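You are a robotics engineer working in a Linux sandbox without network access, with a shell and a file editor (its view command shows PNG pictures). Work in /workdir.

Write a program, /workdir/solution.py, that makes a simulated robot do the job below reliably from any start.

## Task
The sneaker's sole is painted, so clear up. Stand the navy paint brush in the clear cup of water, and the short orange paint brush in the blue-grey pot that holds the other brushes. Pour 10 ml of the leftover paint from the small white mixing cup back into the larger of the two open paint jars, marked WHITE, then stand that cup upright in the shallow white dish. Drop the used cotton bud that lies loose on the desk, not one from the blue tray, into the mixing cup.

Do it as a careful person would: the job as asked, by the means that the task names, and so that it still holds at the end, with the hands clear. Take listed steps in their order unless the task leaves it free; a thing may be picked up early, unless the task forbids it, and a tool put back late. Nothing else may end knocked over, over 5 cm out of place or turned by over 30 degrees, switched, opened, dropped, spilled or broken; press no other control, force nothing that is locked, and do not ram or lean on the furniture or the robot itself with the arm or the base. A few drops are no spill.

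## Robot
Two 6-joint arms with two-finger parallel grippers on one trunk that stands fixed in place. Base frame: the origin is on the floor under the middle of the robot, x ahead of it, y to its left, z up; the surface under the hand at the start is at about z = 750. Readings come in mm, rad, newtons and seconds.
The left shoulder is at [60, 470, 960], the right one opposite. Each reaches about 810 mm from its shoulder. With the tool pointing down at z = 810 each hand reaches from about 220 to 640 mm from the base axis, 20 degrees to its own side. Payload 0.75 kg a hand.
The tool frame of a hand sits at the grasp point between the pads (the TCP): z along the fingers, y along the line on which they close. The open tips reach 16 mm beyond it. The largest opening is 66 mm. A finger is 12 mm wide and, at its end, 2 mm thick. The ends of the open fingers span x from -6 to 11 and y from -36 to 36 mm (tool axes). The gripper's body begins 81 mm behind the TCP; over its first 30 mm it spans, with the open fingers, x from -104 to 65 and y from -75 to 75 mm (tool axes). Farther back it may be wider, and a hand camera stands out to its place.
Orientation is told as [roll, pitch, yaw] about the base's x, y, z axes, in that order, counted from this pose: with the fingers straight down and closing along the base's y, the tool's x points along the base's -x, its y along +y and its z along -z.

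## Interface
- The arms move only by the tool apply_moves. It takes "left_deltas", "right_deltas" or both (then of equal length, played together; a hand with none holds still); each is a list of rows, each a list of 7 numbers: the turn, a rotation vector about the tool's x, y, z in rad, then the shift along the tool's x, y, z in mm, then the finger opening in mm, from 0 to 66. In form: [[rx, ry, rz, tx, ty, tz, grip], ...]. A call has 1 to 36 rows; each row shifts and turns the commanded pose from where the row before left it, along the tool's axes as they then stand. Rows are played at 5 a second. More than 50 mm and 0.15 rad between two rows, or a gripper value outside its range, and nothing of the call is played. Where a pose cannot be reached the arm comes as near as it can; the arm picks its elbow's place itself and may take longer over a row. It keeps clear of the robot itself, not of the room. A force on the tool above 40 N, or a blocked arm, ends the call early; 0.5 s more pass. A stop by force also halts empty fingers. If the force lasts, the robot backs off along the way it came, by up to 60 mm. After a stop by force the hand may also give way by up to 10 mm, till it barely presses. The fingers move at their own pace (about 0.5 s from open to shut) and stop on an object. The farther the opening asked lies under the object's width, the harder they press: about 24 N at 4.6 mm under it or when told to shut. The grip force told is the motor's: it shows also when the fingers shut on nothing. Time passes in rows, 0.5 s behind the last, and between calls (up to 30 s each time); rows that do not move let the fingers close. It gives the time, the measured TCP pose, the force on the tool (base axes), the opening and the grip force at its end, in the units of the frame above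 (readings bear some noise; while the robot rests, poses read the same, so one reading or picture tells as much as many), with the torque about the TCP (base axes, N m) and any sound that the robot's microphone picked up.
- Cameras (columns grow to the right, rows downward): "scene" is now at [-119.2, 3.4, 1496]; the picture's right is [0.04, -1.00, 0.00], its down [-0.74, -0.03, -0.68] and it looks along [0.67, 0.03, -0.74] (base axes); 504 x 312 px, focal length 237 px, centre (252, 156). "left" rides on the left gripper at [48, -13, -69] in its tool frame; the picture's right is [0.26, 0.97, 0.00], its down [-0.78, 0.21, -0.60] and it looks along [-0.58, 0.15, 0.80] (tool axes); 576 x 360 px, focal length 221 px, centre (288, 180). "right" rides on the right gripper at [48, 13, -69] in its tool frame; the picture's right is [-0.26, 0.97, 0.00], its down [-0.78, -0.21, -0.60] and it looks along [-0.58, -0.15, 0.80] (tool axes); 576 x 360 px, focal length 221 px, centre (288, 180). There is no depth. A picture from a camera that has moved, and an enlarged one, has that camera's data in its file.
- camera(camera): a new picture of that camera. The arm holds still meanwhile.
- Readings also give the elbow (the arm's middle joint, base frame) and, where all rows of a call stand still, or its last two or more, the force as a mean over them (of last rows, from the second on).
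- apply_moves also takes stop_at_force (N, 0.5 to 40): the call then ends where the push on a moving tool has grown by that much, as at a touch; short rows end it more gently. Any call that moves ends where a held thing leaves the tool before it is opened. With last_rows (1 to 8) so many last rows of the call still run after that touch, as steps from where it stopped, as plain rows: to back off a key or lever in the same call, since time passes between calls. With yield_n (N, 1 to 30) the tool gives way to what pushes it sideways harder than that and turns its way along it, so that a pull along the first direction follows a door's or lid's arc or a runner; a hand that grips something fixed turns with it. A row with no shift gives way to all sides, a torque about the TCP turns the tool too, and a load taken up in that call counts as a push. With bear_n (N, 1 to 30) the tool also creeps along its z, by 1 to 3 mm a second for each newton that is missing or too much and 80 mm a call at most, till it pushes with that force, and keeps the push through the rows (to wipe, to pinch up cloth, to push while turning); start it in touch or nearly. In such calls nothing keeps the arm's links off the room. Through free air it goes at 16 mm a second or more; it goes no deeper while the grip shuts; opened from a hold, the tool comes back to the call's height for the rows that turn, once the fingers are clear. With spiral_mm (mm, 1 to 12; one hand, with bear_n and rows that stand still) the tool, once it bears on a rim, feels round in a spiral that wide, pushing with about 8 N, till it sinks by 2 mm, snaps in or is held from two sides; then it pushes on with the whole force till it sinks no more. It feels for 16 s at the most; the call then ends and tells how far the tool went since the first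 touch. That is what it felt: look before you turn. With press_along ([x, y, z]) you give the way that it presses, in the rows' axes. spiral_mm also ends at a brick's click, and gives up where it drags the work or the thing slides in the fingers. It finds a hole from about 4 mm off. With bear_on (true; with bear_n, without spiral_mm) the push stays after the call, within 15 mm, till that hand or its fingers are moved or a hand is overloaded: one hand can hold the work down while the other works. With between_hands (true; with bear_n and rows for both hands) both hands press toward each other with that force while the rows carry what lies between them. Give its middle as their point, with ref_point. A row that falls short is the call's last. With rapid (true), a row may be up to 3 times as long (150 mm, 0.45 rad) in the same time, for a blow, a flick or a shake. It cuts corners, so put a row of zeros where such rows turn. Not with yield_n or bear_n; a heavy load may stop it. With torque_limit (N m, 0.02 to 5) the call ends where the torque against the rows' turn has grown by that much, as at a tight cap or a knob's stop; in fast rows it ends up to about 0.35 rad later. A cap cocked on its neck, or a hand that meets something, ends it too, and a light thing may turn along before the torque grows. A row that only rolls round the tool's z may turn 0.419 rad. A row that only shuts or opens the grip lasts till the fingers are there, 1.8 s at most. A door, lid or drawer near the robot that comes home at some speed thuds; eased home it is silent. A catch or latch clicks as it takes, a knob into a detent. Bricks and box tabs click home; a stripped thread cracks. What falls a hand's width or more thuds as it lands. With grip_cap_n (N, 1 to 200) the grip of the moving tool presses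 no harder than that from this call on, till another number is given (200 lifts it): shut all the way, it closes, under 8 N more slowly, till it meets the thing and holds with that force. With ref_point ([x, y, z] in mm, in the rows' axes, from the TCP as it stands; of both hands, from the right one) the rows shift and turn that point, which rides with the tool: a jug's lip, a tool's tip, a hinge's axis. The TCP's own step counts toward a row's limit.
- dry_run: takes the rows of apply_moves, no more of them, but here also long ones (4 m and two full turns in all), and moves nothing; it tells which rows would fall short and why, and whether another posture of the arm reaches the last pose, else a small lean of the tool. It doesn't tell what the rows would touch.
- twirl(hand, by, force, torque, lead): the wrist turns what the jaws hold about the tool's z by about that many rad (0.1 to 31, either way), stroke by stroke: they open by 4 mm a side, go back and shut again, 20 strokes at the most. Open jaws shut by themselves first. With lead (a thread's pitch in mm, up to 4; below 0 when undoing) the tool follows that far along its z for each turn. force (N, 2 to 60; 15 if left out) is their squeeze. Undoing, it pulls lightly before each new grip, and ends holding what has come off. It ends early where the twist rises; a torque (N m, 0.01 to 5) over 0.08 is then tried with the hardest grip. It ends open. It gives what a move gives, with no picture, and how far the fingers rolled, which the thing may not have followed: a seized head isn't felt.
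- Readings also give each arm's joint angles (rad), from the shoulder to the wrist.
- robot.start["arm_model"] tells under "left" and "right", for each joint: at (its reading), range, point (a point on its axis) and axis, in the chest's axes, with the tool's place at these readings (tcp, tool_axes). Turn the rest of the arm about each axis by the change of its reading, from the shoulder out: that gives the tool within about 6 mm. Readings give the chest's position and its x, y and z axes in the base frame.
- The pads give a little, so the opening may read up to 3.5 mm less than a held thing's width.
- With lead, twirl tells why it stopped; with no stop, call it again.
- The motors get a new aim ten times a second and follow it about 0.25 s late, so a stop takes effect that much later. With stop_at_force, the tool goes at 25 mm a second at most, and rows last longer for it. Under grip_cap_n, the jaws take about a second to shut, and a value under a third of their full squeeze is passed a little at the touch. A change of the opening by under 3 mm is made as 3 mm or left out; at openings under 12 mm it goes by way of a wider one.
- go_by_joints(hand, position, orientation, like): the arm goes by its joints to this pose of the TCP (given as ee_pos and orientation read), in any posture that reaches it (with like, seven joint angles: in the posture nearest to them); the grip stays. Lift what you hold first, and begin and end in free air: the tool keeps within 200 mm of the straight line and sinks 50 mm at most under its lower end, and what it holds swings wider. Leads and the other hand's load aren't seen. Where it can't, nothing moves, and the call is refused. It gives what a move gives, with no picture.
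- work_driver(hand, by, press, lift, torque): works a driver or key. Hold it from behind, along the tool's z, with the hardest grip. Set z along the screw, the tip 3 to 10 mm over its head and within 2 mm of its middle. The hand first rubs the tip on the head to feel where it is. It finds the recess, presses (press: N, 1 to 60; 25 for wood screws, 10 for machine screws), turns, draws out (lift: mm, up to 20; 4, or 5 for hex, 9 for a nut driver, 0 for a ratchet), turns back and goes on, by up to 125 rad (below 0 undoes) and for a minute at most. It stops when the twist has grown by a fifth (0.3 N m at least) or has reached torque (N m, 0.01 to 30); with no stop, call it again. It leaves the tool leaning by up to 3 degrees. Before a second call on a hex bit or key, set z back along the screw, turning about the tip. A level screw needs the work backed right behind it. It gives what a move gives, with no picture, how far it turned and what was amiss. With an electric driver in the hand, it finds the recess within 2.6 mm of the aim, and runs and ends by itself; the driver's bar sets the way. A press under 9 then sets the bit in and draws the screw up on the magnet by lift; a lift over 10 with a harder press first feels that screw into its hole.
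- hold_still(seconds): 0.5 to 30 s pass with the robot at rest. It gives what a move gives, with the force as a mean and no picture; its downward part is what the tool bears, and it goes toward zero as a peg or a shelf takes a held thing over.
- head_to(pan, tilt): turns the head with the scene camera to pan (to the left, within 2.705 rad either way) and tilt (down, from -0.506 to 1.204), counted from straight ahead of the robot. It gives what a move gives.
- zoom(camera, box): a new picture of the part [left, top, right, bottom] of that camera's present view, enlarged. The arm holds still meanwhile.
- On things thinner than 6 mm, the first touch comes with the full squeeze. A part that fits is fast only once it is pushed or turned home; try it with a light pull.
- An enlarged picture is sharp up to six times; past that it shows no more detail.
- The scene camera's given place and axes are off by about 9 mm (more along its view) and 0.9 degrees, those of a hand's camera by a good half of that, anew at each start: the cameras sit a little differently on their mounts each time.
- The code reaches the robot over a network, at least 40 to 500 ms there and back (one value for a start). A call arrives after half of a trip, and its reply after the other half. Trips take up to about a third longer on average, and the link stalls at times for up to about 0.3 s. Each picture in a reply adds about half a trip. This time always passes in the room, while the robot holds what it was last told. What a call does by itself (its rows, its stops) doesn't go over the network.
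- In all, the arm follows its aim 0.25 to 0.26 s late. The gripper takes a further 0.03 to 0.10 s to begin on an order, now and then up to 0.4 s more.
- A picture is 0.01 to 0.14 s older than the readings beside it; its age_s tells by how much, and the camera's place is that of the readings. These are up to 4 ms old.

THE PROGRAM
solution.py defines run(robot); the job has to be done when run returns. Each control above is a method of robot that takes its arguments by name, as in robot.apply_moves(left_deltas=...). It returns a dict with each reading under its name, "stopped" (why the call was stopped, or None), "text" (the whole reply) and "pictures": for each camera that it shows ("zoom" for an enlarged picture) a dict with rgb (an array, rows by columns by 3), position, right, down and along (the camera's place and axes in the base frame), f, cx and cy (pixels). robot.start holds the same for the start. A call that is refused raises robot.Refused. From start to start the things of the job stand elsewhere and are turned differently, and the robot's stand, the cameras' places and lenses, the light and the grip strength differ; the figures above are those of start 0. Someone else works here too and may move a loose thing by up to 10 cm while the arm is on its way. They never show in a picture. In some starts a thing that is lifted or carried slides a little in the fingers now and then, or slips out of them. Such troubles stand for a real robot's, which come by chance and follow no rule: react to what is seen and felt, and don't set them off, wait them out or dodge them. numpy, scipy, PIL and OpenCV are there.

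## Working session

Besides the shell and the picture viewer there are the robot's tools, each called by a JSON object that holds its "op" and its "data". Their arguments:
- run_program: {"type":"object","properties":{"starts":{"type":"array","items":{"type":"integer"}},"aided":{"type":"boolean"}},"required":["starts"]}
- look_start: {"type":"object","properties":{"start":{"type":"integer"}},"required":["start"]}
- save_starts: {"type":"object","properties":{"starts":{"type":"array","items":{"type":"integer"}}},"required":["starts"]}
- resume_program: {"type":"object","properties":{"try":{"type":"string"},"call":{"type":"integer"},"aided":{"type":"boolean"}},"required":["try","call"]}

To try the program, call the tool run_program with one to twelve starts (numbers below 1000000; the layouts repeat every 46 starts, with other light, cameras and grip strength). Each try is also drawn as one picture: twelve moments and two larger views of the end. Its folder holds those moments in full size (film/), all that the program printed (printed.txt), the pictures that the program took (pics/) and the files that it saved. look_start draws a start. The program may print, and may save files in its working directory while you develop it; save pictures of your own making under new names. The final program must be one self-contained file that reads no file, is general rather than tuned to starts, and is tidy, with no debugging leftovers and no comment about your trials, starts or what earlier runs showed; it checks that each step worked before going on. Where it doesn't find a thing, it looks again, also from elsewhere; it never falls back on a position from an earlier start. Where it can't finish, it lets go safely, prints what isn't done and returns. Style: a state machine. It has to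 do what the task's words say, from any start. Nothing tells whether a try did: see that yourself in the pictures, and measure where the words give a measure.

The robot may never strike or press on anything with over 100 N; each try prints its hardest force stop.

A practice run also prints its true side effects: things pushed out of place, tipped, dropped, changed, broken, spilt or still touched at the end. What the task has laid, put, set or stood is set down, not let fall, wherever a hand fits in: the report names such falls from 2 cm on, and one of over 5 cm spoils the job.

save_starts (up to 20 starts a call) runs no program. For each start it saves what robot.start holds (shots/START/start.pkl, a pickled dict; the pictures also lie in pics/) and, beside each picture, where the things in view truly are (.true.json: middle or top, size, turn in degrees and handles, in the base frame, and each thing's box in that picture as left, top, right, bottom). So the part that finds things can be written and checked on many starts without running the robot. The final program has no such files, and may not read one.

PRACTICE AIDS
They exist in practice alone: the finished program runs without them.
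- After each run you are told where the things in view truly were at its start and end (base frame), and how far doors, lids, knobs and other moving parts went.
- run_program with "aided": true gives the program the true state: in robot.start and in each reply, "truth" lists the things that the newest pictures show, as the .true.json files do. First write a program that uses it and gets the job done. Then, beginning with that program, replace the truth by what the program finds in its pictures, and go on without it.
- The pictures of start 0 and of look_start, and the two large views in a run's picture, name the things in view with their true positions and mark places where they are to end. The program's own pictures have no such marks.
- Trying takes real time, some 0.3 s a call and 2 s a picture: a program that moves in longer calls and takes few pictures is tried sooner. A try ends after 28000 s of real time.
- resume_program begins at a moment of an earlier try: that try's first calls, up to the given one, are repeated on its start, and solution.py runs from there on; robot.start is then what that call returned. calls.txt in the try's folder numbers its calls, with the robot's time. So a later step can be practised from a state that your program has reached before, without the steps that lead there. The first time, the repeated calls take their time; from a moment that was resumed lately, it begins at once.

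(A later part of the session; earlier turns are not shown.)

```bash
cd /workdir && cat src/c_vision.py
```

```text
# ---------------------------------------------------------------------------- the things

@dataclass(frozen=True)
class Round:
    """A thing that is known by a level circle: a bright rim `band` wide, or a dark disc if that is 0."""
    name: str
    radius: float
    level: float
    band: float
    colour: str
    girth: float
    height: float
    bore: tuple = ()   # heights and inner radii, from the floor to the rim

    def inner_radius(self, height):
        return np.interp(height, *zip(*self.bore))

    def outline(self):
        """Points on the circle, the direction across it and the width of the band there."""
        across = heading(np.arange(32) * np.pi / 16)
        return self.radius * across + self.level * UP, across, np.full(32, self.band)


@dataclass(frozen=True)
class Stick:
    """A long thing lying along its own x, known by its shaft from `tail` to `neck`."""
    name: str
    length: float
    tail: float
    neck: float
    thick: float
    colour: str

    def axis(self, along):
        return np.multiply.outer(along, AHEAD) + UP * self.thick / 2

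    def widths(self, along):
        if self.colour == "white":
            return np.where(np.abs(along) > 25, self.thick, 2.6)
        share = (along - self.tail) / (self.neck - self.tail)
        return np.interp(share, [0, 0.4, 0.75, 1], [3.6, 6.0, self.thick, 6.0])

    def outline(self):
        """Points along the shaft, and four at each end, where the band's width is 0."""
        along = np.linspace(self.tail + 5, self.neck - 5, 24)
        points = np.outer(np.r_[along, [self.tail] * 4, [self.neck] * 4], [1, 0, 0]) + UP * (self.thick / 2 - 0.5)
        across = np.array([[0.0, 1, 0]] * 24 + [[-1, 0, 0]] * 4 + [[1, 0, 0]] * 4)
        return points, across, np.r_[self.widths(along), np.zeros(8)]


CUP = Round("mixing cup", 26.3, 45.3, 1.4, "white", 27, 45.3, ((2, 19.6), (21.3, 21.7), (45.3, 25.7)))
JAR = Round("white paint jar", 18.75, 42.3, 1.8, "white", 21, 42.3, ((29, 19.9), (32.3, 18.3), (42.3, 18.1)))
DISH = Round("white dish", 34.8, 29, 2.2, "white", 36, 29, ((7.5, 20), (29, 33.7)))
CUP_IN_DISH = Round("cup in the dish", 26.3, 52.8, 1.4, "white", 27, 52.8, ((9.5, 19.6), (28.8, 21.7), (52.8, 25.7)))
GLASS = Round("cup of water", 30.2, 59, 0, "water", 34, 85, ((5, 26), (85, 32.3)))
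POT = Round("brush pot", 33.5, 100, 0, "slate", 38, 100, ((5, 31), (100, 33.5)))
CAPS = [Round(colour + " jar", 21.0, 44.2, 0, colour, 22, 45) for colour in ("yellow", "red", "green")]
NAVY = Stick("navy brush", 200, -100, 57.5, 7, "navy")
ORANGE = Stick("orange brush", 150, -75, 32.5, 7, "orange")
BUD = Stick("cotton bud", 72, -35.5, 35.5, 5, "white")

HAS_COLOUR = {  # tests on the logarithm of red, green and blue against the desk's
    "white": lambda r, g, b: g > -0.6 and abs(r - g) < 0.07 and abs(b - g) < 0.14,
    "water": lambda r, g, b: -1.0 < g < -0.15 and 0.04 < g - r < 0.4 and abs(b - g) < 0.12,
    "slate": lambda r, g, b: g < -0.9 and -0.1 < b - r < 0.7,
    "yellow": lambda r, g, b: g > -0.6 and g - b > 0.6,
    "red": lambda r, g, b: r - g > 0.6 and abs(g - b) < 0.4,
    "green": lambda r, g, b: g - r > 0.35 and g > b,
}
CHANNEL = {  # weights of those logarithms under which a shaft or rim stands out, or a disc is dark
    "white": (0.33, 0.34, 0.33), "water": (0.6, 0.4, 0), "slate": (0.2, 0.4, 0.4), "yellow": (0, 0, 1),
    "red": (0, 0.5, 0.5), "green": (1, 0, 0), "navy": (-0.5, -0.5, 0), "orange": (0.5, 0, -1),
}
CONTRAST = {"white": 0.035, "water": 0.05}  # what counts as a clear edge; for the others 0.15


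# ---------------------------------------------------------------------------- pictures

class View:
    """A picture with its camera's pose (right, down, along) and a mask of what is not hidden."""

    def __init__(self, picture):
        self.rgb = np.asarray(picture["rgb"])
        self.f, self.centre = picture["f"], np.array([picture["cx"], picture["cy"]], float)
        self.pose = frame(np.column_stack([picture[k] for k in ("right", "down", "along")]), picture["position"])
        self.log = np.log(self.rgb.astype(np.float32) + 10)
        self.clear = np.ones(self.rgb.shape[:2], np.uint8)

    def posed(self, pose):
        """The same picture with the camera's pose given in another frame."""
        other = copy.copy(self)
        other.pose = pose
        return other

    def project(self, points):
        """Pixel and depth of points in the base frame."""
        local = (np.asarray(points, float) - self.pose[:3, 3]) @ self.pose[:3, :3]
        depth = np.maximum(local[..., 2], 1.0)
        return self.centre + self.f * local[..., :2] / depth[..., None], depth

    def rays(self, pixels):
        flat = (np.asarray(pixels, float) - self.centre) / self.f
        return np.concatenate([flat, np.ones_like(flat[..., :1])], -1) @ self.pose[:3, :3].T

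    def hide(self, points, margin):
        """Masks the convex body with these corners."""
        pixels, depth = self.project(points)
        hull = cv2.convexHull(np.clip(pixels[depth > 1], -2e4, 2e4).astype(np.int32))
        if hull is not None:
            cv2.fillConvexPoly(self.clear, hull, 0)
            cv2.polylines(self.clear, [hull], True, 0, int(2 * margin * self.f / depth.max()) + 1)

    def sees(self, points):
        pixels, depth = self.project(points)
        return (sample(self.clear, pixels, order=0, mode="constant") > 0) & (depth > 1)

    def channel(self, colour):
        return self.log @ np.float32(CHANNEL[colour])

    def flatten(self, image, grid):
        """The picture as it lies on a grid's plane, and where it is known."""
        to_camera = np.linalg.inv(self.pose) @ grid.to_base
        lens = np.array([[self.f, 0, self.centre[0] - 0.5], [0, self.f, self.centre[1] - 0.5], [0, 0, 1]])
        warp, flags = lens @ to_camera[:3], cv2.INTER_LINEAR | cv2.WARP_INVERSE_MAP
        flat = cv2.warpPerspective(image, warp, grid.size, flags=flags, borderMode=cv2.BORDER_REPLICATE)
        known = cv2.warpPerspective(self.clear, warp, grid.size, flags=cv2.WARP_INVERSE_MAP) > 0
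        columns, rows = np.arange(grid.size[0]), np.arange(grid.size[1])[:, None]
        return flat, known & (warp[2, 0] * columns + warp[2, 1] * rows + warp[2, 2] > 1)

    def desk_colour(self, area):
        flat, known = self.flatten(self.log, Grid(area.middle, DESK, area.half, 4))
        colours = flat[known] if known.sum() > 20 else self.log.reshape(-1, 3)
        order = np.argsort(colours.min(1))
        return np.median(colours[order[len(order) // 2:len(order) * 5 // 6]], 0)


class Grid:
    """Pixels `step` mm apart on a level plane; the columns run along `yaw`."""

    def __init__(self, middle, z, half, step, yaw=0.0):
        self.size = tuple(2 * int(h / step) + 1 for h in half)
        axes = rot_z(yaw)[:, :2] * step
        corner = np.r_[middle[:2], z] - axes @ (np.array(self.size) // 2)
        self.to_base = np.vstack([np.column_stack([axes, corner]), [0, 0, 1]])

    def point(self, row, column):
        return (np.stack([column, row, np.ones_like(row)], -1) @ self.to_base.T)[..., :3]


@dataclass
class Area:
    middle: np.ndarray
    half: tuple

    def holds(self, points):
        return (np.abs(points[..., :2] - self.middle[:2]) <= self.half).all(-1)


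WORK_AREA = Area(np.array([430.0, -20.0]), (235, 540))


def sample(image, pixels, order=1, mode="nearest"):
    return map_coordinates(image, [pixels[..., 1] - 0.5, pixels[..., 0] - 0.5], order=order, mode=mode)


def edge_field(image, contrast):
    """Edges as complex numbers: twice the gradient's angle, and a length that levels off at 1."""
    smooth = cv2.GaussianBlur(image, (0, 0), 0.7)
    slope = (cv2.Sobel(smooth, cv2.CV_32F, 1, 0) + 1j * cv2.Sobel(smooth, cv2.CV_32F, 0, 1)) / 8
    return slope ** 2 / (np.abs(slope) ** 2 + (contrast / 2) ** 2)


def peaks(score, count, spacing):
    """Row and column of the best local maxima."""
    rows, columns = np.nonzero(score >= np.maximum(cv2.dilate(score, np.ones((spacing, spacing))), 1e-3))
    best = np.argsort(-score[rows, columns])[:count]
    return list(zip(rows[best], columns[best]))


def lying_at(state):
    """The frame(s) of a thing that is at x, y and turned by yaw."""
    return frame(rot_z(state[..., 2]), state * [1, 1, 0] + DESK * UP)


@dataclass
class Trace:
    """Where a picture shows a thing's outline: for each point found, a line through the picture."""
    points: np.ndarray    # in the thing's own frame
    normals: np.ndarray   # across the outline in the picture
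    offsets: np.ndarray   # of that line from the picture's centre, in focal lengths
    sigmas: np.ndarray
    shown: float          # share of the outline that is in view
    quality: float        # how clearly that share shows, 0 to 1
    shift: float          # mm between the outline and where it was expected


def trace(view, thing, pose, reach):
    """Follows a thing's outline in the picture, up to `reach` mm from where `pose` puts it."""
    own, across, widths = thing.outline()
    shown = view.sees(place(pose, own))
    if isinstance(thing, Round) and thing in CAPS:   # only against the desk is a cap's edge clear
        shown &= (across @ pose[:3, :3].T) @ unit(pose[:3, 3] + thing.level * UP - view.pose[:3, 3]) > -0.05
    if shown.sum() < 8:
        return Trace(own[:0], np.zeros((0, 2)), np.zeros(0), np.zeros(0), shown.mean(), 0.0, 0.0)
    own, across, widths = own[shown], across[shown], widths[shown]
    points = place(pose, own)
    pixels, depth = view.project(points)
    scale = view.f / depth
    tangents = unit(view.project(place(pose, own + 0.2 * np.cross(UP, across)))[0] - pixels)
    outward = view.project(place(pose, own + across))[0] - pixels
    normals = tangents[:, ::-1] * [1, -1]
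    normals *= np.sign((normals * outward).sum(1))[:, None]
    is_stick = isinstance(thing, Stick)
    half = np.maximum(0.9, widths / 2 * (scale if is_stick else (normals * outward).sum(1)))
    pitch = max(0.5, np.median(scale) / 6)
    steps = np.arange(-int(reach * np.median(scale) / pitch) - 4, 1) * pitch
    steps = np.r_[steps, -steps[-2::-1]]
    spread = np.where(widths > 0, 1.0, 0.3 if is_stick else 1.0) * np.maximum(scale, 1)
    image = view.channel(thing.colour)

    def slopes(beside):
        spots = pixels[:, None] + (steps + beside[:, None])[..., None] * normals[:, None]
        profile = np.mean([sample(image, spots + (k * spread[:, None] * tangents)[:, None])
                           for k in (-1.4, -0.7, 0, 0.7, 1.4)], 0)
        return 3 * gaussian_filter1d(profile, 1.5, order=1, mode="nearest")

    rising, falling = slopes(-half * (widths > 0)), -slopes(half * (widths > 0))
    response = np.where((widths > 0)[:, None], (rising + falling) / 2, falling if is_stick else rising)
    response /= CONTRAST.get(thing.colour, 0.15)
    clarity = np.tanh(cv2.dilate(response, np.ones((1, 3))).clip(0))
    shifts = np.stack(np.meshgrid(steps[4:-4], steps[4:-4]), -1).reshape(-1, 2)
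    shifts = shifts[np.linalg.norm(shifts, axis=1) <= steps[-5] + 1e-6]
    bins = np.rint((shifts @ normals.T - steps[0]) / pitch).astype(int)
    rows = np.arange(len(own))
    fits = (clarity + 0.3 * np.tanh(response / 2))[rows, bins].mean(1) - 1e-3 * np.linalg.norm(shifts, axis=1)
    best = fits.argmax()
    window = bins[best][:, None] + np.arange(-3, 4)
    top = window[rows, response[rows[:, None], window].argmax(1)]
    before, peak, after = (response[rows, top + k] for k in (-1, 0, 1))
    good = (peak > 0.4) & (peak >= before) & (peak >= after)
    moved = steps[top] + pitch * (before - after) / np.minimum(2 * (before - 2 * peak + after), -1e-9)
    offsets = (((pixels - view.centre) * normals).sum(1) + moved) / view.f
    sigmas = np.hypot(0.5 / view.f, 0.4 / depth) * np.where(is_stick & (widths == 0), 2.5, 1)
    return Trace(own[good], normals[good], offsets[good], sigmas[good], shown.mean(),
                 clarity[rows, bins[best]].mean(), np.linalg.norm(shifts[best]) / np.median(scale))


def find_round(view, thing, area):
    """Places in the area where the picture shows this round thing, as (score, state), best first."""
    grid = Grid(area.middle, DESK + thing.level, np.add(area.half, thing.radius), 1.0)
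    flat, known = view.flatten(view.log, grid)
    field = edge_field(flat @ np.float32(CHANNEL[thing.colour]), CONTRAST.get(thing.colour, 0.15)) * known
    span = np.arange(-int(thing.radius) - 3, int(thing.radius) + 4)
    spots = span + 1j * span[:, None]
    ring = np.exp(-0.5 * (np.abs(spots) - thing.radius) ** 2)
    ring = ring / ring.sum() * np.exp(2j * np.angle(spots))
    score = sum(cv2.filter2D(np.float32(part(field)), -1, np.float32(part(ring)), borderType=cv2.BORDER_CONSTANT)
                for part in (np.real, np.imag))
    desk, inside = view.desk_colour(area), spots[np.abs(spots) < 0.8 * thing.radius]
    found = []
    for row, column in peaks(score, 25, 9):
        middle = grid.point(row, column)
        if area.holds(middle):
            rows = np.clip(row + inside.imag.astype(int), 0, flat.shape[0] - 1)
            columns = np.clip(column + inside.real.astype(int), 0, flat.shape[1] - 1)
            disc = flat[rows, columns][known[rows, columns]]
            if len(disc) > len(inside) / 2 and HAS_COLOUR[thing.colour](*(np.median(disc, 0) - desk)):
                found.append((score[row, column], np.r_[middle[:2], 0.0]))
    return found


def find_stick(view, thing, area):
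    """Places in the area where the picture shows this stick, as (score, state), best first."""
    white = thing.colour == "white"
    step = 1.0 if white else 1.5
    image = view.channel(thing.colour)
    if thing.colour == "navy":   # closes the gloss along the handle
        image = cv2.morphologyEx(image, cv2.MORPH_CLOSE, np.ones((3, 3)))
    tint = view.log - view.desk_colour(area)
    plain = np.float32((np.ptp(tint, axis=2) < 0.25) & (tint.min(2) > -0.65))
    if white:   # it lies on the bare desk
        view = view.posed(view.pose)
        view.clear = view.clear & (cv2.blur(plain, (9, 9)) > 0.85)
    shaft, side = int((thing.neck - thing.tail) / step), 3 if white else 4
    found = []
    for yaw in np.arange(0, 180, 3 if white else 2) * DEG:
        half = np.abs(rot_z(yaw)[:2, :2]) @ area.half + thing.length / 2
        grid = Grid(area.middle, DESK + thing.thick / 2, half, step, yaw)
        flat, known = view.flatten(image, grid)
        flat = cv2.GaussianBlur(flat, (0, 0), 2.5, sigmaY=0.6)
        above, below = (flat - np.roll(flat, k, 0) for k in (side, -side))
        ridge = np.minimum((above + below) / 2, 3 * np.minimum(above, below) + 0.02 * white)
        ridge = np.clip(ridge / (0.07 if white else 0.5), -0.3, 1) * known
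        beyond = cv2.dilate(cv2.blur(ridge, (17, 1)), np.ones((3, 1))).clip(0)
        score = cv2.blur(ridge, (shaft, 1)) - 0.3 * white * sum(np.roll(beyond, k * (shaft // 2 + 13), 1)
                                                                for k in (1, -1))
        for row, column in peaks(score, 4, 15):
            if area.holds(grid.point(row, column)):
                found.append((score[row, column], np.r_[grid.point(row, column)[:2], yaw]))
    found.sort(key=lambda candidate: -candidate[0])
    apart = []
    for score, state in found:
        if all(np.linalg.norm(state[:2] - other[:2]) > 30 for _, other in apart):
            apart.append((score, state))
    return apart[:5] if white else [(score, brush_state(view, image, thing, state)) for score, state in apart[:2]]


def brush_state(view, image, thing, line):
    """Finds from its taper where along this line a brush's handle lies, and which way round."""
    flat, known = view.flatten(image, Grid(line, DESK + thing.thick / 2, (170, 8), 0.5, line[2]))
    ground = np.minimum(flat[0], flat[-1])
    depth = np.median((flat - ground).max(0)[260:420])
    widths = 0.5 * np.clip(2 * (flat - ground) / max(depth, 0.1) - 0.5, 0, 1).sum(0)
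    usable = known.all(0) & (np.maximum(flat[0], flat[-1]) < np.median(ground) + depth / 2)
    along, best = np.linspace(-170, 170, len(widths)), (np.inf, 0, 0)
    for way, shift in itertools.product((1, -1), np.arange(-80.0, 81)):
        own = way * (along - shift)
        expected = np.where((own > thing.tail) & (own < thing.neck), thing.widths(own), 0)
        errors = np.abs(widths - expected)
        errors = np.where((own > thing.neck) & (own < thing.length / 2), np.abs(widths - 2) / 2, errors)
        best = min(best, (errors[usable].sum(), way, shift))
    _, way, shift = best
    return np.r_[line[:2] + shift * heading(line[2])[:2], line[2] + (way < 0) * np.pi]


def find(view, thing, area):
    return (find_round if isinstance(thing, Round) else find_stick)(view, thing, area)
```

```bash
cd /workdir && cat src/d_survey.py src/e_rig.py
```

```text
# ---------------------------------------------------------------------------- self-calibration

def camera_mount(hand):
    """Where a hand's camera should sit in the tool frame."""
    side = SIDE[hand]
    right, along = unit(np.array([0.2563 * side, 0.9666, 0])), unit(np.array([-0.5769, 0.1529 * side, 0.8024]))
    return frame(np.column_stack([right, np.cross(along, right), along]), [47.8, -12.6 * side, -69.0])


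def finger_corners(opening, side):
    """Corners of a convex body round the end of one finger, in the tool frame."""
    inner = opening / 2
    return np.array([[x * half, side * (inner + y * thick), z]
                     for z, half, thick in ((16, 7, 2), (-20, 18, 22), (-55, 24, 45)) for x in (-1, 1) for y in (0, 1)])


@dataclass
class Shot:
    """What the pictures from one posture of an arm, or from the head, showed."""
    hand: str
    told: np.ndarray     # the arm's joint readings, or the head camera's given pose
    slots: np.ndarray    # the unknowns that the camera's pose depends on
    traces: list         # of (slots of a thing's state, Trace)


class Survey:
    """Least-squares estimate of the joints' and cameras' errors and of where the things are."""

    def __init__(self):
        self.x, self.guess, self.sigma = np.zeros(0), np.zeros(0), np.zeros(0)
        self.shots, self.marks, self.tips = [], {}, {}
        self.head = self.unknowns([0.6 * DEG] * 3 + [6, 6, 8])
        self.joints = {hand: self.unknowns([3 * DEG] * 6) for hand in SIDE}
        self.mounts = {hand: self.unknowns([0.35 * DEG] * 3 + [3.5] * 3) for hand in SIDE}
        self.latest = {hand: self.unknowns([1e-6] * 6) for hand in SIDE}

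    def unknowns(self, sigmas, guess=0.0):
        values = guess + np.zeros(len(sigmas))
        self.x, self.guess, self.sigma = np.r_[self.x, values], np.r_[self.guess, values], np.r_[self.sigma, sigmas]
        return np.arange(len(self.x) - len(sigmas), len(self.x))

    def mark(self, thing, state):
        """Enters a thing at a new place; what was seen of it at its old place stays valid."""
        self.marks[thing] = self.unknowns([30, 30, 0.3 if isinstance(thing, Stick) else 1e-6], state)

    def state(self, thing):
        return self.x[self.marks[thing]]

    def spot(self, thing, height=0.0):
        return np.r_[self.state(thing)[:2], DESK + height]

    def offsets(self, hand):
        """True joint angles less their readings, as near the posture of the last picture."""
        return self.x[self.joints[hand]] + self.x[self.latest[hand]]

    def mount(self, hand):
        error = self.x[self.mounts[hand]]
        return camera_mount(hand) @ frame(rot(error[:3]), error[3:])

    def new_shot(self, hand, told):
        if hand in SIDE:
            self.latest[hand] = self.unknowns(POSTURE_SIGMA)
            slots = np.r_[self.joints[hand], self.latest[hand], self.mounts[hand]]
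        else:
            slots = self.head
        self.shots.append(Shot(hand, told, slots, []))
        return self.shots[-1]

    def camera(self, shot):
        """A shot's camera pose, and the twist (turn, shift) that each of its unknowns causes."""
        values = self.x[shot.slots]
        if shot.hand in SIDE:
            tool, axes, points = chain(shot.hand, shot.told + values[:6] + values[6:12])
            pose, twists = tool @ self.mount(shot.hand), [np.hstack([axes, np.cross(points, axes)])] * 2
        else:
            pose, twists = shot.told @ frame(rot(values[:3]), values[3:]), []
        return pose, np.vstack([*twists, own_twists(pose)])

    def equations(self):
        """Yields slots, Jacobian, residuals and their covariance for each observation."""
        for shot in self.shots:
            pose, twists = self.camera(shot)
            for slots, seen in shot.traces:
                lying = lying_at(self.x[slots])
                points = place(lying, seen.points)
                errors, pull, depth = line_errors(pose, points, seen.normals, seen.offsets)
                jacobian = np.column_stack([-np.hstack([np.cross(points, pull), pull]) @ twists.T, pull[:, :2],
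                                            np.cross(points - lying[:3, 3], pull)[:, 2]])
                shared = np.column_stack([np.ones(len(errors)), seen.normals]) * np.hypot(0.25 / depth, 0.5e-3)[:, None]
                yield (np.r_[shot.slots, slots], jacobian, errors,
                       np.diag(seen.sigmas ** 2 + errors ** 2 / 4) + shared @ shared.T)
        for hand, seen in self.tips.items():
            pose = self.mount(hand)
            errors, pull, _ = line_errors(pose, seen.points, seen.normals, seen.offsets)
            jacobian = -np.hstack([np.cross(seen.points, pull), pull]) @ own_twists(pose).T
            yield self.mounts[hand], jacobian, errors, np.diag(seen.sigmas ** 2)

    def solve(self, rounds=3):
        for _ in range(rounds):
            matrix, slope = np.diag(self.sigma ** -2), (self.x - self.guess) / self.sigma ** 2
            for slots, jacobian, errors, covariance in self.equations():
                weighted = np.linalg.solve(covariance, jacobian).T
                matrix[np.ix_(slots, slots)] += weighted @ jacobian
                slope[slots] += weighted @ errors
            scale = self.sigma
            self.x = self.x - scale * np.linalg.solve(matrix * np.outer(scale, scale), slope * scale)

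    def take_tips(self, hand, views):
        """Measures the open fingertips, the only part that stays dark in all of these pictures."""
        brightest = np.max([view.rgb.mean(2) for view in views], 0).astype(np.float32)
        view = views[0].posed(camera_mount(hand))
        corners, offsets = np.array([[TIP[0], -TIP[1], TIP[2]], TIP]), []
        for corner in corners:
            expected, ahead = view.project([corner, corner + UP])[0]
            pixels = expected + np.stack(np.meshgrid(*[np.arange(-36, 36, 0.25)] * 2), -1).reshape(-1, 2)
            values = sample(brightest, pixels)
            dark, bright = np.percentile(values, [3, 70])
            inside = pixels[values < 0.55 * dark + 0.45 * bright]
            offsets.extend((inside[np.argmax(inside @ (ahead - expected))] - view.centre) / view.f)
        self.tips[hand] = Trace(np.repeat(corners, 2, 0), np.tile(np.eye(2), (2, 1)), np.array(offsets),
                                np.full(4, 1.0 / view.f), 1.0, 1.0, 0.0)

    def align(self, shot, view, span):
        """Turns the posture of a shot about the TCP, by up to `span`, till the things' edges fit."""
        outlines = [(lying_at(self.state(thing)), *thing.outline()[:2]) for thing in self.marks if thing is not BUD]
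        points = np.vstack([place(pose, own) for pose, own, _ in outlines])
        ahead = np.vstack([place(pose, own + 0.2 * np.cross(UP, across)) for pose, own, across in outlines])
        pixels, depth = view.project(points)
        near = (np.abs(pixels - view.centre) < view.centre + span * view.f * 2).all(1) & (depth > 30) & (depth < 650)
        if near.sum() < 20:
            return
        points, tangents = points[near], (view.project(ahead[near])[0] - pixels[near]) @ [1, 1j]
        wanted = -np.conj(tangents / np.abs(tangents)) ** 2
        field = edge_field(view.log.min(2), 0.06) * view.clear
        tool = view.pose @ np.linalg.inv(self.mount(shot.hand))

        def fit(changes, image):
            """Scores rows of turn and shift, both scaled to about a pixel."""
            axes = rot(changes[:, :3] / 300 @ tool[:3, :3].T)
            moved = (points - tool[:3, 3] - changes[:, None, 3:]) @ axes + tool[:3, 3]
            votes = sample(image, view.project(moved)[0], mode="constant") * wanted
            return votes.real.sum(1) - 3 * (changes[:, :3] ** 2).sum(1) / (300 * span) ** 2 \
                - (changes[:, 3:] ** 2).sum(1) * (0.5 / (100 * span)) ** 2

        coarse, fine = (cv2.GaussianBlur(field.real, (0, 0), blur) + 1j * cv2.GaussianBlur(field.imag, (0, 0), blur)
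                        for blur in (2.0, 1.0))
        reach = np.arange(-int(300 * span / 4), int(300 * span / 4) + 1) * 4.0
        trials = np.array([[*turn, 0, 0, 0] for turn in itertools.product(reach, reach, reach[len(reach) // 2 % 2::2])])
        scores = np.concatenate([fit(part, coarse) for part in np.array_split(trials, len(trials) // 500 + 1)])
        starts, results = [], []
        for trial in trials[np.argsort(-scores)[:200]]:
            if len(starts) < 6 and all(np.abs(trial - other).max() > 9 for other in starts):
                starts.append(trial)
        for change in starts:
            for image, stride in ((coarse, 3.0), (coarse, 1.5), (fine, 0.7)):
                for _ in range(15):
                    around = change + stride * CLIMB_STEPS
                    values = fit(around, image)
                    change = around[values.argmax()]
                    if values.argmax() == 0:
                        break
            results.append((values.max(), change))
        change = max(results, key=lambda result: result[0])[1]
        better = shifted(turned(tool, tool[:3, :3] @ change[:3] / 300, tool[:3, 3]), change[3:])
        self.x[shot.slots[6:12]] = inverse(shot.hand, better) - shot.told - self.x[shot.slots[:6]]

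    def absorb(self, shot, views, reach=4.0):
        """Traces all known things in a shot's pictures and refits; tells how well each one showed."""
        for reach in (reach, 2.5):
            pose, best = self.camera(shot)[0], {}
            shot.traces = []
            for view in views:
                view.pose = pose
                for thing, slots in self.marks.items():
                    if view.project(self.spot(thing))[1] < 3.0 * view.f:
                        seen = trace(view, thing, lying_at(self.x[slots]), reach)
                        if thing not in best or seen.quality * seen.shown > best[thing].quality * best[thing].shown:
                            best[thing] = seen
            shot.traces = [(self.marks[thing], seen) for thing, seen in best.items()
                           if seen.quality > CLEAR and seen.shown > 0.35]
            self.solve()
        for view in views:
            view.pose = self.camera(shot)[0]
        return best


POSTURE_SIGMA = DEG * np.array([0.2, 0.3, 0.3, 0.3, 0.3, 0.3])
TIP = np.array([8.3, 33.3, 16.0])
CLEAR = 0.7
CLIMB_STEPS = np.array([np.zeros(6)] + [sign * row for sign in (1, -1) for row in [
    *np.eye(6), *(np.eye(6)[i] + way * np.eye(6)[j] for i in range(3) for j in range(3, 6) for way in (1, -1))]])


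def own_twists(pose):
    """Twists of turns about, then shifts along, a pose's own axes."""
    axes = pose[:3, :3].T
    return np.block([[axes, np.cross(pose[:3, 3], axes)], [np.zeros((3, 3)), axes]])


def line_errors(camera, points, normals, offsets):
    """How far points project from their lines in the picture, the gradient of that, and their depth."""
    local = (points - camera[:3, 3]) @ camera[:3, :3]
    across = (normals * local[:, :2]).sum(1) / local[:, 2]
    pull = np.column_stack([normals, -across]) / local[:, 2:]
    return across - offsets, pull @ camera[:3, :3].T, local[:, 2]


# ---------------------------------------------------------------------------- seeing and moving among the things

PARKED = {hand: frame(tool_axes(0), [300, 470 * side, 1050]) for hand, side in SIDE.items()}
NO_LOAD = np.zeros((0, 4))
PLATFORM = np.array([[182 - 1e5, 0, 1e5, 0, 832]])   # the slab that the arms stand on, as a huge cylinder


def hand_balls(hand, opening):
    """Balls (x, y, z, radius) that cover a gripper in its tool frame; the first four are the fingers' ends."""
    half, side = opening / 2, SIDE[hand]
    fingers = [(2, way * (half + y), z, r) for y, z, r in ((1, 11, 6), (3, 0, 8), (7, -17, 13), (12, -40, 19),
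                                                           (14, -65, 22)) for way in (1, -1)]
    body = [(0, 55, -95, 25), (0, -55, -95, 25), (0, 20, -103, 32), (0, -20, -103, 32), (50, -13 * side, -78, 19),
            (38, -13 * side, -102, 22), (-89, 0, -110, 28), (-52, 0, -110, 25), (0, 0, -135, 42), (0, 0, -170, 38)]
    return np.array(fingers + body, float)


def rod(start, end, radius):
    """A row of balls."""
    points = np.linspace(start, end, int(np.linalg.norm(np.subtract(end, start)) / 14) + 2)
    return np.column_stack([points, np.full(len(points), radius)])


def body(thing, pose):
    """Balls that cover a stick or the mixing cup."""
    if isinstance(thing, Stick):
        return rod(*place(pose, thing.axis([-thing.length / 2, thing.length / 2])), 4)
    return rod(*place(pose, [22 * UP, 30 * UP]), thing.girth)


def clutter_columns(view):
    """Upright cylinders (x, y, radius, foot, top) wherever the picture allows for something that stands."""
    tint = cv2.GaussianBlur(view.log, (0, 0), 1.5) - view.desk_colour(WORK_AREA)
    cloth = tint[..., 2] - tint[..., 1] > 0.35
    solid = ((np.ptp(tint, axis=2) > 0.3) | (tint.max(2) < -0.85)) & ~cloth
    solid = cv2.morphologyEx(solid.astype(np.uint8), cv2.MORPH_CLOSE, np.ones((3, 3)))
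    solid = cv2.morphologyEx(solid, cv2.MORPH_OPEN, cv2.getStructuringElement(cv2.MORPH_ELLIPSE, (15, 15)))
    heights = np.arange(8, 110, 10)
    grids = [Grid([492, 0], DESK + height, (253, 640), 12) for height in heights]
    filled = np.array([view.flatten(solid, grid)[0] > 0 for grid in grids])
    counts = np.maximum(np.cumprod(filled, 0).sum(0), (np.cumprod(filled[2:], 0).sum(0) + 2) * filled[2] * filled[3])
    rows, columns = np.nonzero(counts)
    return np.column_stack([grids[0].point(rows, columns)[:, :2], np.full((len(rows), 2), [8, DESK]),
                            DESK + heights[counts[rows, columns] - 1] + 2])


class Rig:
    """The robot, with what it knows of its own errors and of the desk."""

    def __init__(self, robot):
        self.robot = robot
        self.arms = {hand: Arm(robot, hand) for hand in SIDE}
        self.survey = Survey()
        self.clutter = np.zeros((0, 5))
        self.standing = {}                              # vessel: balls round what stands in it, from its foot
        self.held = {}                                  # hand: a thing and its pose in the tool frame
        self.wide = None

    # -------- where things are

    def tool(self, hand):
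        return forward(hand, self.arms[hand].q + self.survey.offsets(hand))

    def joints(self, hand, pose):
        """The readings at which the tool truly has this pose."""
        return inverse(hand, pose) - self.survey.offsets(hand)

    def load(self, hand):
        return body(*self.held[hand]) if hand in self.held else NO_LOAD

    def obstacles(self, ignore=()):
        """Upright cylinders round everything on the desk."""
        parts = [PLATFORM, self.clutter]
        for thing in self.survey.marks:
            if thing in ignore:
                continue
            spot = self.survey.spot(thing)
            if isinstance(thing, Round):
                parts.append([[*spot[:2], thing.girth, DESK, DESK + thing.height]])
                balls = self.standing.get(thing, NO_LOAD) + np.r_[spot, 0]
            else:
                balls = body(thing, lying_at(self.survey.state(thing)))
            parts.append(np.column_stack([balls[:, [0, 1, 3]], balls[:, 2] - balls[:, 3], balls[:, 2] + balls[:, 3]]))
        return np.vstack(parts)

    def balls(self, hand, q, opening):
        """Balls round the hand and the forearm at these readings."""
        tool, _, points = chain(hand, q + self.survey.offsets(hand))
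        own = hand_balls(hand, opening)
        forearm = np.column_stack([np.linspace(points[3], points[2], 5), np.full(5, 42)])
        return tool, np.vstack([np.column_stack([place(tool, own[:, :3]), own[:, 3]]), forearm])

    def clearance(self, hand, q, obstacles, opening=None, load=NO_LOAD):
        """Least distance of the arm and its load from the obstacles and, but for the fingers, from the desk."""
        tool, balls = self.balls(hand, q, self.arms[hand].grip if opening is None else opening)
        above_desk = (balls[10:, 2] - balls[10:, 3]).min() - DESK
        balls = np.vstack([balls, np.column_stack([place(tool, load[:, :3]), load[:, 3]])])
        return min(above_desk, distance_to(balls, obstacles))

    def crowding(self, hand, path, obstacles, opening, load=NO_LOAD):
        """A cost for how near the arm comes to the obstacles; infinite if too near."""
        least = np.inf
        for q in path:
            least = min(least, self.clearance(hand, q, obstacles, opening, load))
            if least < 3:
                return np.inf
        return 5 * max(0, 1 - least / 28) ** 2

    def easiest(self, hand, costs, poses, surcharge):
        """Cost and index of the best of some options, each a row of tool poses; (inf, None) if none will do.

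        To an option's own cost come one for nearing the joints' ends and `surcharge(index, joints)`.
        """
        paths = self.joints(hand, poses)
        room = joint_room(paths).min(1)
        costs = costs + 2 * np.clip(1 - room / 0.35, 0, 1) ** 2
        costs[(room < 0.02) | (np.abs(np.diff(paths, axis=1)).max((1, 2), initial=0) > 1.5)] = np.inf
        best, patience = (np.inf, None), 200
        for index in np.argsort(costs):
            if costs[index] >= best[0] or patience == 0:
                break
            total = costs[index] + surcharge(index, paths[index])
            patience -= best[1] is not None
            if total < best[0]:
                best = (total, index)
        return best

    # -------- moving

    def straight(self, hand, start, end):
        distance, angle = gap(start, end)
        shares = np.linspace(0, 1, int(max(distance / 15, angle / 0.08)) + 2)
        return [self.joints(hand, pose) for pose in between(start, end, shares)]

    def swing(self, hand, start, end, level):
        """Joint paths between two poses; a `level` one only turns the tool about the vertical."""
        first, last = self.joints(hand, start), self.joints(hand, end)
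        shares = np.linspace(0, 1, int(np.abs(last - first).max() / 0.07) + 2)
        if not level:
            return [[first + share * (last - first) for share in shares]]
        turn = rotvec(end[:3, :3] @ start[:3, :3].T)[2]
        paths = []
        for yaw in (turn, turn - 2 * np.pi * np.sign(turn)):
            shares = np.linspace(0, 1, int(max(abs(yaw) / 0.08, gap(start, end)[0] / 15)) + 2)
            unturned = between(start, frame(rot_z(-yaw) @ end[:3, :3], end[:3, 3]), shares)
            paths.append([self.joints(hand, frame(rot_z(share * yaw) @ pose[:3, :3], pose[:3, 3]))
                          for share, pose in zip(shares, unturned)])
        return paths

    def raised(self, hand, pose, height):
        """The pose lifted to that height, and drawn toward the shoulder as far as the reach demands."""
        inward = unit((shoulder(hand) - pose[:3, 3]) * [1, 1, 0])
        for back in range(0, 240, 15):
            lifted = shifted(pose, UP * max(height - pose[2, 3], 0) + inward * back)
            if self.joints(hand, lifted)[2] > JOINT_LOW[2]:
                return lifted
        return pose

    def route(self, hand, goal, level=False):
        """The lowest joint path to the goal that keeps well clear of everything."""
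        start, obstacles, load = self.tool(hand), self.obstacles(), self.load(hand)

        def room(q):
            tool = forward(hand, q + self.survey.offsets(hand))
            lowest = min([place(tool, TIP * [0, 0, 1])[2], *(place(tool, load[:, :3])[:, 2] - load[:, 3])])
            return min(self.clearance(hand, q, obstacles, load=load), lowest - DESK)

        ends = [(pose, room(self.joints(hand, pose))) for pose in (start, goal)]
        least = min(0.0, *(joint_room(self.joints(hand, pose)) for pose, _ in ends)) - 0.05
        best = (-np.inf, None)
        for height in (0, 850, 890, 930, 970, 1010, 1060, 1120):
            up, over = (self.raised(hand, pose, height) if height else pose for pose in (start, goal))
            for middle in self.swing(hand, up, over, level):
                path = self.straight(hand, start, up)[:-1] + middle + self.straight(hand, over, goal)[1:]
                if joint_room(np.array(path)).min() < least or np.abs(np.diff(path, axis=0)).max() > 0.45:
                    continue
                spare = np.inf
                for q in path:   # near a tight end the path may be as tight as that end
                    spot = forward(hand, q + self.survey.offsets(hand))[:3, 3]
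                    wanted = min(30, *(there - 3 + 0.15 * np.linalg.norm(spot - pose[:3, 3]) for pose, there in ends))
                    spare = min(spare, room(q) - wanted)
                if spare >= 0:
                    return path
                best = max(best, (spare, path), key=lambda option: option[0])
        if best[0] < -12:
            raise Trouble(f"no clear way for the {hand} arm")
        return best[1]

    def travel(self, hand, goal, level=False, within=None):
        arm = self.arms[hand]
        path = self.route(hand, goal, level)
        arm.follow(paced(hand, path, 16 if level else 32))
        if within:
            arm.settle(path[-1], within)

    def slide(self, hand, goal, step=12, within=None):
        """Moves in a straight line."""
        arm, path = self.arms[hand], self.straight(hand, self.tool(hand), goal)
        arm.follow(paced(hand, path, step))
        if within:
            arm.settle(path[-1], within)

    def park(self, hand):
        if gap(self.arms[hand].pose, PARKED[hand])[0] > 30:
            self.travel(hand, forward(hand, inverse(hand, PARKED[hand]) + self.survey.offsets(hand)))
            self.arms[hand].go_afresh(PARKED[hand])

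    # -------- looking

    def enlarged(self, camera, view, points, most=6.0):
        """A new picture of the part of `view` that holds these points."""
        pixels, size = view.project(points)[0], np.array(view.rgb.shape[1::-1], float)
        half = size / 2 * np.clip((np.ptp(pixels, axis=0) / size).max(), 1 / most, 1)
        middle = np.clip((pixels.min(0) + pixels.max(0)) / 2, half, size - half)
        box = np.round(np.r_[middle - half, middle + half], 1).tolist()
        return View(self.robot.zoom(camera=camera, box=box)["pictures"]["zoom"])

    def head_view(self, area):
        """The head's picture of an area, pieced together from enlarged ones."""
        wide = self.wide
        corners = [[*(area.middle + np.multiply(area.half, way)), z] for way in itertools.product((1, -1), repeat=2)
                   for z in (DESK, DESK + 60)]
        pixels, size = wide.project(corners)[0], np.array(wide.rgb.shape[1::-1])
        low, high = np.maximum(pixels.min(0), 0), np.minimum(pixels.max(0), size)
        tile = size / np.clip(round(900 / wide.f), 3, 5)
        counts = np.ceil((high - low) / tile - 0.1).clip(1).astype(int)
        origin = np.clip((low + high - counts * tile) / 2, 0, np.maximum(size - counts * tile, 0)).round()
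        tiles = [[self.robot.zoom(camera="scene", box=np.r_[origin + tile * [i, j], origin + tile * [i + 1, j + 1]]
                                  .round(1).tolist())["pictures"]["zoom"] for i in range(counts[0])]
                 for j in range(counts[1])]
        view = View({**tiles[0][0], "rgb": np.vstack([np.hstack([tile["rgb"] for tile in row]) for row in tiles])})
        shot = self.survey.new_shot("head", view.pose)
        view.pose = self.survey.camera(shot)[0]
        for hand, arm in self.arms.items():
            for *middle, radius in self.balls(hand, arm.q, arm.grip)[1]:
                pixel, depth = view.project(middle)
                cv2.circle(view.clear, pixel.clip(-2e4, 2e4).astype(int).tolist(), int(view.f * radius / depth), 0, -1)
        return shot, view

    def picture(self, hand):
        """The arm's readings at rest and the picture of its camera."""
        self.arms[hand].rest()
        return self.arms[hand].q, View(self.robot.camera(camera=hand)["pictures"][hand])

    def mask_fingers(self, hand, view, opening):
        own = view.posed(self.survey.mount(hand))
        for side in (1, -1):
            own.hide(finger_corners(opening, side), 1.5)

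    def look(self, hand, detail=None):
        """Looks with a hand's camera, closer at the points `detail`; gives the views and each thing's trace."""
        q, view = self.picture(hand)
        shot = self.survey.new_shot(hand, q)
        view.pose = self.survey.camera(shot)[0]
        views = [view] if detail is None else [view, self.enlarged(hand, view, detail, 3.0)]
        for view in views:
            self.mask_fingers(hand, view, self.arms[hand].width)
        return views, self.survey.absorb(shot, views, 7.0)

    def viewpoint(self, hand, spot, turn, tilt, distance):
        """A free pose from which the camera has this spot just above the fingertips, as near as can be
        to the one asked for; `turn` counts from the arm's own direction."""
        turns, tilts, extras = combinations(np.arange(-120, 121, 15) * DEG, np.arange(-30, 46, 5) * DEG, range(0, 200, 15))
        sight = unit(np.array([-0.28, 0.075 * SIDE[hand], 1.0]))
        poses = frame(tool_axes(bearing(spot - shoulder(hand)) + turns, tilts), spot,
                      camera_mount(hand)[:3, 3] + np.outer(distance + extras, sight))
        obstacles, load = self.obstacles(), self.load(hand)
        costs = np.abs(turns - turn) + 2 * np.abs(tilts - tilt) + extras / 60
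        index = self.easiest(hand, costs, poses[:, None],
                             lambda _, path: 4 * self.crowding(hand, path, obstacles, OPEN, load))[1]
        if index is None:
            raise Trouble(f"the {hand} arm has no view of {spot.round()}")
        return poses[index]

    def calibrate(self, hand, spot):
        """Finds an arm's errors from pictures of the things round this spot."""
        pictures = []
        for views in (((0, 0, 300), (70, -15, 290), (0, -30, 280), (-70, -10, 290)), ((35, 10, 360), (-35, -20, 360))):
            for turn, tilt, distance in views:
                self.travel(hand, self.viewpoint(hand, spot, turn * DEG, tilt * DEG, distance))
                pictures.append(self.picture(hand))
            self.survey.take_tips(hand, [view for _, view in pictures])
            self.survey.solve()
            for _, view in pictures:
                self.mask_fingers(hand, view, OPEN)
            for first in range(len(pictures)):
                trial, matches = copy.deepcopy(self.survey), []
                for count, (q, view) in enumerate(pictures[first:] + pictures[:first]):
                    shot = trial.new_shot(hand, q)
                    view.pose = trial.camera(shot)[0]
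                    trial.align(shot, view, (9, 4, 2.5)[min(count, 2)] * DEG)
                    matches += [seen.quality > CLEAR for thing, seen in trial.absorb(shot, [view]).items()
                                if seen.shown > 0.5 and thing is not BUD]
                if sum(matches) >= max(9, 0.7 * len(matches)):
                    self.survey = trial
                    return
        raise Trouble(f"the {hand} camera's pictures do not fit the head's")


def distance_to(balls, cylinders):
    low, high = (balls[:, :2] - balls[:, 3:]).min(0) - 50, (balls[:, :2] + balls[:, 3:]).max(0) + 50
    near = cylinders[((cylinders[:, :2] + cylinders[:, 2:3] > low) & (cylinders[:, :2] - cylinders[:, 2:3] < high)).all(1)]
    if not len(near):
        return 50.0
    x, y, z, radius = balls.T[:, :, None]
    beside = np.hypot(x - near[:, 0], y - near[:, 1]) - near[:, 2]
    above = np.maximum(z - near[:, 4], near[:, 3] - z)
    outside = np.hypot(np.maximum(beside, 0), np.maximum(above, 0)) + np.minimum(np.maximum(beside, above), 0)
    return min(50.0, (outside - radius).min())
```

```bash
cd /workdir && cat src/f_plan.py
```

```text
# ---------------------------------------------------------------------------- planning

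@dataclass(frozen=True)
class Chore:
    """A thing and the vessel that it goes into."""
    words: str
    thing: object
    vessel: Round
    ends: tuple = (1,)     # the end of a stick that may go down: 1 its head, -1 its tail
    grip: float = 0.0      # from that end to where the fingers take it
    hover: float = 0.0     # from that end to the vessel's floor as they let go
    lean: float = 0.0


CHORES = [
    Chore("stand the navy brush in the cup of water", NAVY, GLASS, (1,), 135, 4, 24 * DEG),
    Chore("stand the orange brush in the brush pot", ORANGE, POT, (-1,), 113, 7, 16 * DEG),
    Chore("stand the mixing cup in the dish", CUP, DISH),
    Chore("drop the cotton bud into the mixing cup", BUD, CUP_IN_DISH, (1, -1), 50, 14, 20 * DEG),
]
AJAR = 24.0        # the opening round a stick
APPROACH = 45.0    # the height above a grasp from which the thing gets a last look
READY = 35 * DEG   # a tilt of the cup at which no paint runs out
COMPASS = np.arange(0, 360, 15) * DEG


@dataclass
class Grasp:
    hand: str
    tool: np.ndarray    # where the fingers close, in the frame of the lying thing
    hold: np.ndarray    # the thing's pose in the tool frame from then on
    end: int


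def opening_for(thing):
    return AJAR if isinstance(thing, Stick) else OPEN


def stick_grasps(chore):
    """Costs, tool poses, holds and lower ends of the grasps with the fingertips on the desk.

    The fingers point to the stick's lower end or, turned `about`, away from it.  As they close they
    turn it by `skew`; `bank` tips the hand sideways.
    """
    skews = np.arange(-60, 61, 10) if chore.thing is BUD else np.array([-15, 0, 15])
    end, about, tilt, skew, bank = combinations(
        chore.ends, (0, np.pi), np.r_[-30:41:10, 45] * DEG, skews * DEG, np.arange(-20, 21, 10) * DEG)
    costs = np.abs(np.abs(tilt) / DEG - 20) / 40 + (skew / DEG / 35) ** 2 + (bank / DEG / 10) ** 2 + about / 6
    yaw = (end < 0) * np.pi + about
    spot = np.outer(end * (chore.thing.length / 2 - chore.grip), AHEAD)
    toe = np.outer(1.4 + 6.9 * np.sign(tilt), AHEAD) + TIP[2] * UP
    tools = frame(rot_z(yaw + skew) @ rot(np.outer(bank, AHEAD)) @ tool_axes(0, tilt), spot, toe)
    return costs, tools, np.linalg.inv(frame(tool_axes(yaw, tilt), spot, toe)), end


def cup_grasps():
    """The same for the cup, taken on both sides just under the rim; in a hold its x is where the fingers point."""
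    tilt, yaw = combinations(np.array([20, 28, 36]) * DEG, COMPASS)
    return (np.abs(tilt / DEG - 28) / 12, frame(tool_axes(yaw, tilt), 41 * UP),
            np.linalg.inv(frame(tool_axes(0, tilt), 41 * UP)), np.ones(len(yaw), int))


def leaning(thing, end, foot, azimuth, lean, roll=0.0):
    """The pose(s) of a stick that stands on one end at `foot`, its top toward `azimuth`."""
    return frame(rot_z(azimuth) @ rot_y(lean) @ rot_z(roll) @ rot_y(end * np.pi / 2), foot,
                 thing.axis(end * thing.length / 2))


def tipped(vessel, spot, yaw, tilt, back=0.0):
    """The pose(s) of the cup with its lip just over a vessel, or `back` from it, tilted toward `yaw`."""
    above = np.clip(25 * np.tan(np.clip(85 * DEG - tilt, 0, 1.4)) + 8, 12, 56)
    lip = spot + (vessel.height + above) * UP - (3 + back) * heading(yaw)
    return frame(rot_z(yaw) @ rot_y(tilt), lip, [CUP.radius, 0, CUP.height])


class Planner:
    """Chooses grasps and the poses in which to deliver a thing; each choice comes with its cost."""

    def __init__(self, rig):
        self.rig = rig

    def grasp(self, hand, chore, whole, pouring):
        """The easiest grasp; for the `whole` chore if so told, else just to pick the thing up."""
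        rig, thing, onward = self.rig, chore.thing, {}
        costs, tools, holds, ends = stick_grasps(chore) if isinstance(thing, Stick) else cup_grasps()
        poses, obstacles = lying_at(rig.survey.state(thing)) @ tools, rig.obstacles([thing])

        def surcharge(index, path):
            cost = rig.crowding(hand, path, obstacles, opening_for(thing))
            key = tuple(ends[index] * holds[index, :3, 0].round(2) + 0.0)
            if whole and cost < np.inf and key not in onward:
                if isinstance(thing, Stick):
                    onward[key] = self.insertion(hand, chore, holds[index], ends[index])[0]
                else:
                    onward[key] = self.setting(hand, holds[index])[0] + (pouring and self.pour(hand, holds[index])[0])
            return cost + onward.get(key, 0)

        cost, index = rig.easiest(hand, costs, np.stack([poses, shifted(poses, APPROACH * UP)], 1), surcharge)
        return cost, None if index is None else Grasp(hand, tools[index], holds[index], ends[index])

    def insertion(self, hand, chore, hold, end):
        """Tool poses with a stick's lower end just over the vessel, and just over its floor."""
        rig, vessel = self.rig, chore.vessel
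        (floor, narrow), (rim, wide) = vessel.bore[0], vessel.bore[-1]
        spot, others = rig.survey.spot(vessel), rig.standing.get(vessel, NO_LOAD)
        azimuth, lean, aside = combinations(COMPASS, chore.lean + np.array([-12, -6, 0, 6]) * DEG,
                                            (0, -20, 20) if len(others) else (0,))
        slope = np.tan(lean)[:, None]
        rising = heading(azimuth) * slope + UP
        foot = floor * UP + aside[:, None] * heading(azimuth + np.pi / 2) \
            - heading(azimuth) * (slope * (rim - floor) - wide + narrow) / 2
        shaft = foot + np.linspace(0, 1.5 * (rim - floor), 16)[:, None, None] * rising
        free = (vessel.inner_radius(shaft[:11, :, 2]) - np.linalg.norm(shaft[:11, :, :2], axis=2)).min(0)
        for *middle, radius in others:
            free = np.minimum(free, np.linalg.norm(shaft - middle, axis=2).min(0) - radius)
        costs = np.where(free > 6, np.abs(lean - chore.lean) / (15 * DEG) + 3 * np.clip(1 - free / 14, 0, 1), np.inf)
        for thing in (POT, CUP, JAR, BUD):   # the long handle is not to hang over later work
            if chore.thing is NAVY and thing in rig.survey.marks:
                apart = np.linalg.norm(rig.survey.spot(thing) - spot - 85 * heading(azimuth), axis=1)
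                costs += 6 * np.clip(1 - apart / 200, 0, 1) ** 2
        way, roll = combinations(np.flatnonzero(costs < np.inf), COMPASS)
        low = leaning(chore.thing, end, spot + (foot + chore.hover * rising)[way], azimuth[way], lean[way], roll) \
            @ np.linalg.inv(hold)
        poses = np.stack([shifted(low, (rim + 18 - floor - chore.hover) * rising[way]), low], 1)
        obstacles = rig.obstacles([chore.thing])
        cost, index = rig.easiest(hand, costs[way] + 1.5 * (1 + low[:, 2, 2]), poses,
                                  lambda _, path: rig.crowding(hand, path[::-1], obstacles, AJAR + 8))
        return cost, None if index is None else poses[index]

    def facing(self, hand, hold, vessel, cups):
        """The direction in which the cup takes a row of poses over a vessel most easily."""
        rig = self.rig
        around, others = rig.obstacles([CUP]), rig.obstacles([CUP, vessel])

        def surcharge(_, path):
            return max(rig.crowding(hand, path, around, 60), rig.crowding(hand, path, others, 60, body(CUP, hold)))

        cost, index = rig.easiest(hand, np.zeros(len(COMPASS)), np.stack(cups, 1) @ np.linalg.inv(hold), surcharge)
        return cost, None if index is None else COMPASS[index]

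    def pour(self, hand, hold):
        spot = self.rig.survey.spot(JAR)
        return self.facing(hand, hold, JAR, [tipped(JAR, spot, COMPASS, tilt, back) for tilt, back in
                                             ((0, 40), (READY, 40), (READY, 0), (60 * DEG, 0), (83 * DEG, 0))])

    def setting(self, hand, hold):
        spot = self.rig.survey.spot(DISH)
        return self.facing(hand, hold, DISH, [tipped(DISH, spot, COMPASS, 25 * DEG, 55),
                                              *(frame(rot_z(COMPASS), spot + up * UP) for up in (50, DISH.bore[0][0]))])

    def laying(self, hand, chore, hold, end):
        """Where on the desk to lay a thing down, handy for the arm that is nearer to its vessel."""
        rig, thing = self.rig, chore.thing
        goal = rig.survey.spot(chore.vessel)
        base = min(map(shoulder, SIDE), key=lambda point: np.linalg.norm(point - goal))
        states = np.column_stack(combinations(np.arange(290, 450, 30), np.arange(-350, 351, 35), COMPASS))
        lying = lying_at(states)
        outward = (lying[:, :3, 3] - base) * [1, 1, 0]
        costs = 3 * (1 - end * (unit(outward) * lying[:, :3, 0]).sum(1)) * isinstance(thing, Stick) \
            + np.abs(np.linalg.norm(outward, axis=1) - 470) / 50
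        obstacles, low = rig.obstacles([thing]), lying @ np.linalg.inv(hold)

        def surcharge(index, path):
            room = distance_to(body(thing, lying[index]), obstacles)
            return np.inf if room < 15 else (50 - room) / 8 + rig.crowding(hand, path, obstacles, opening_for(thing))

        cost, index = rig.easiest(hand, costs, np.stack([shifted(low, APPROACH * UP), low], 1), surcharge)
        return cost, None if index is None else states[index]
```

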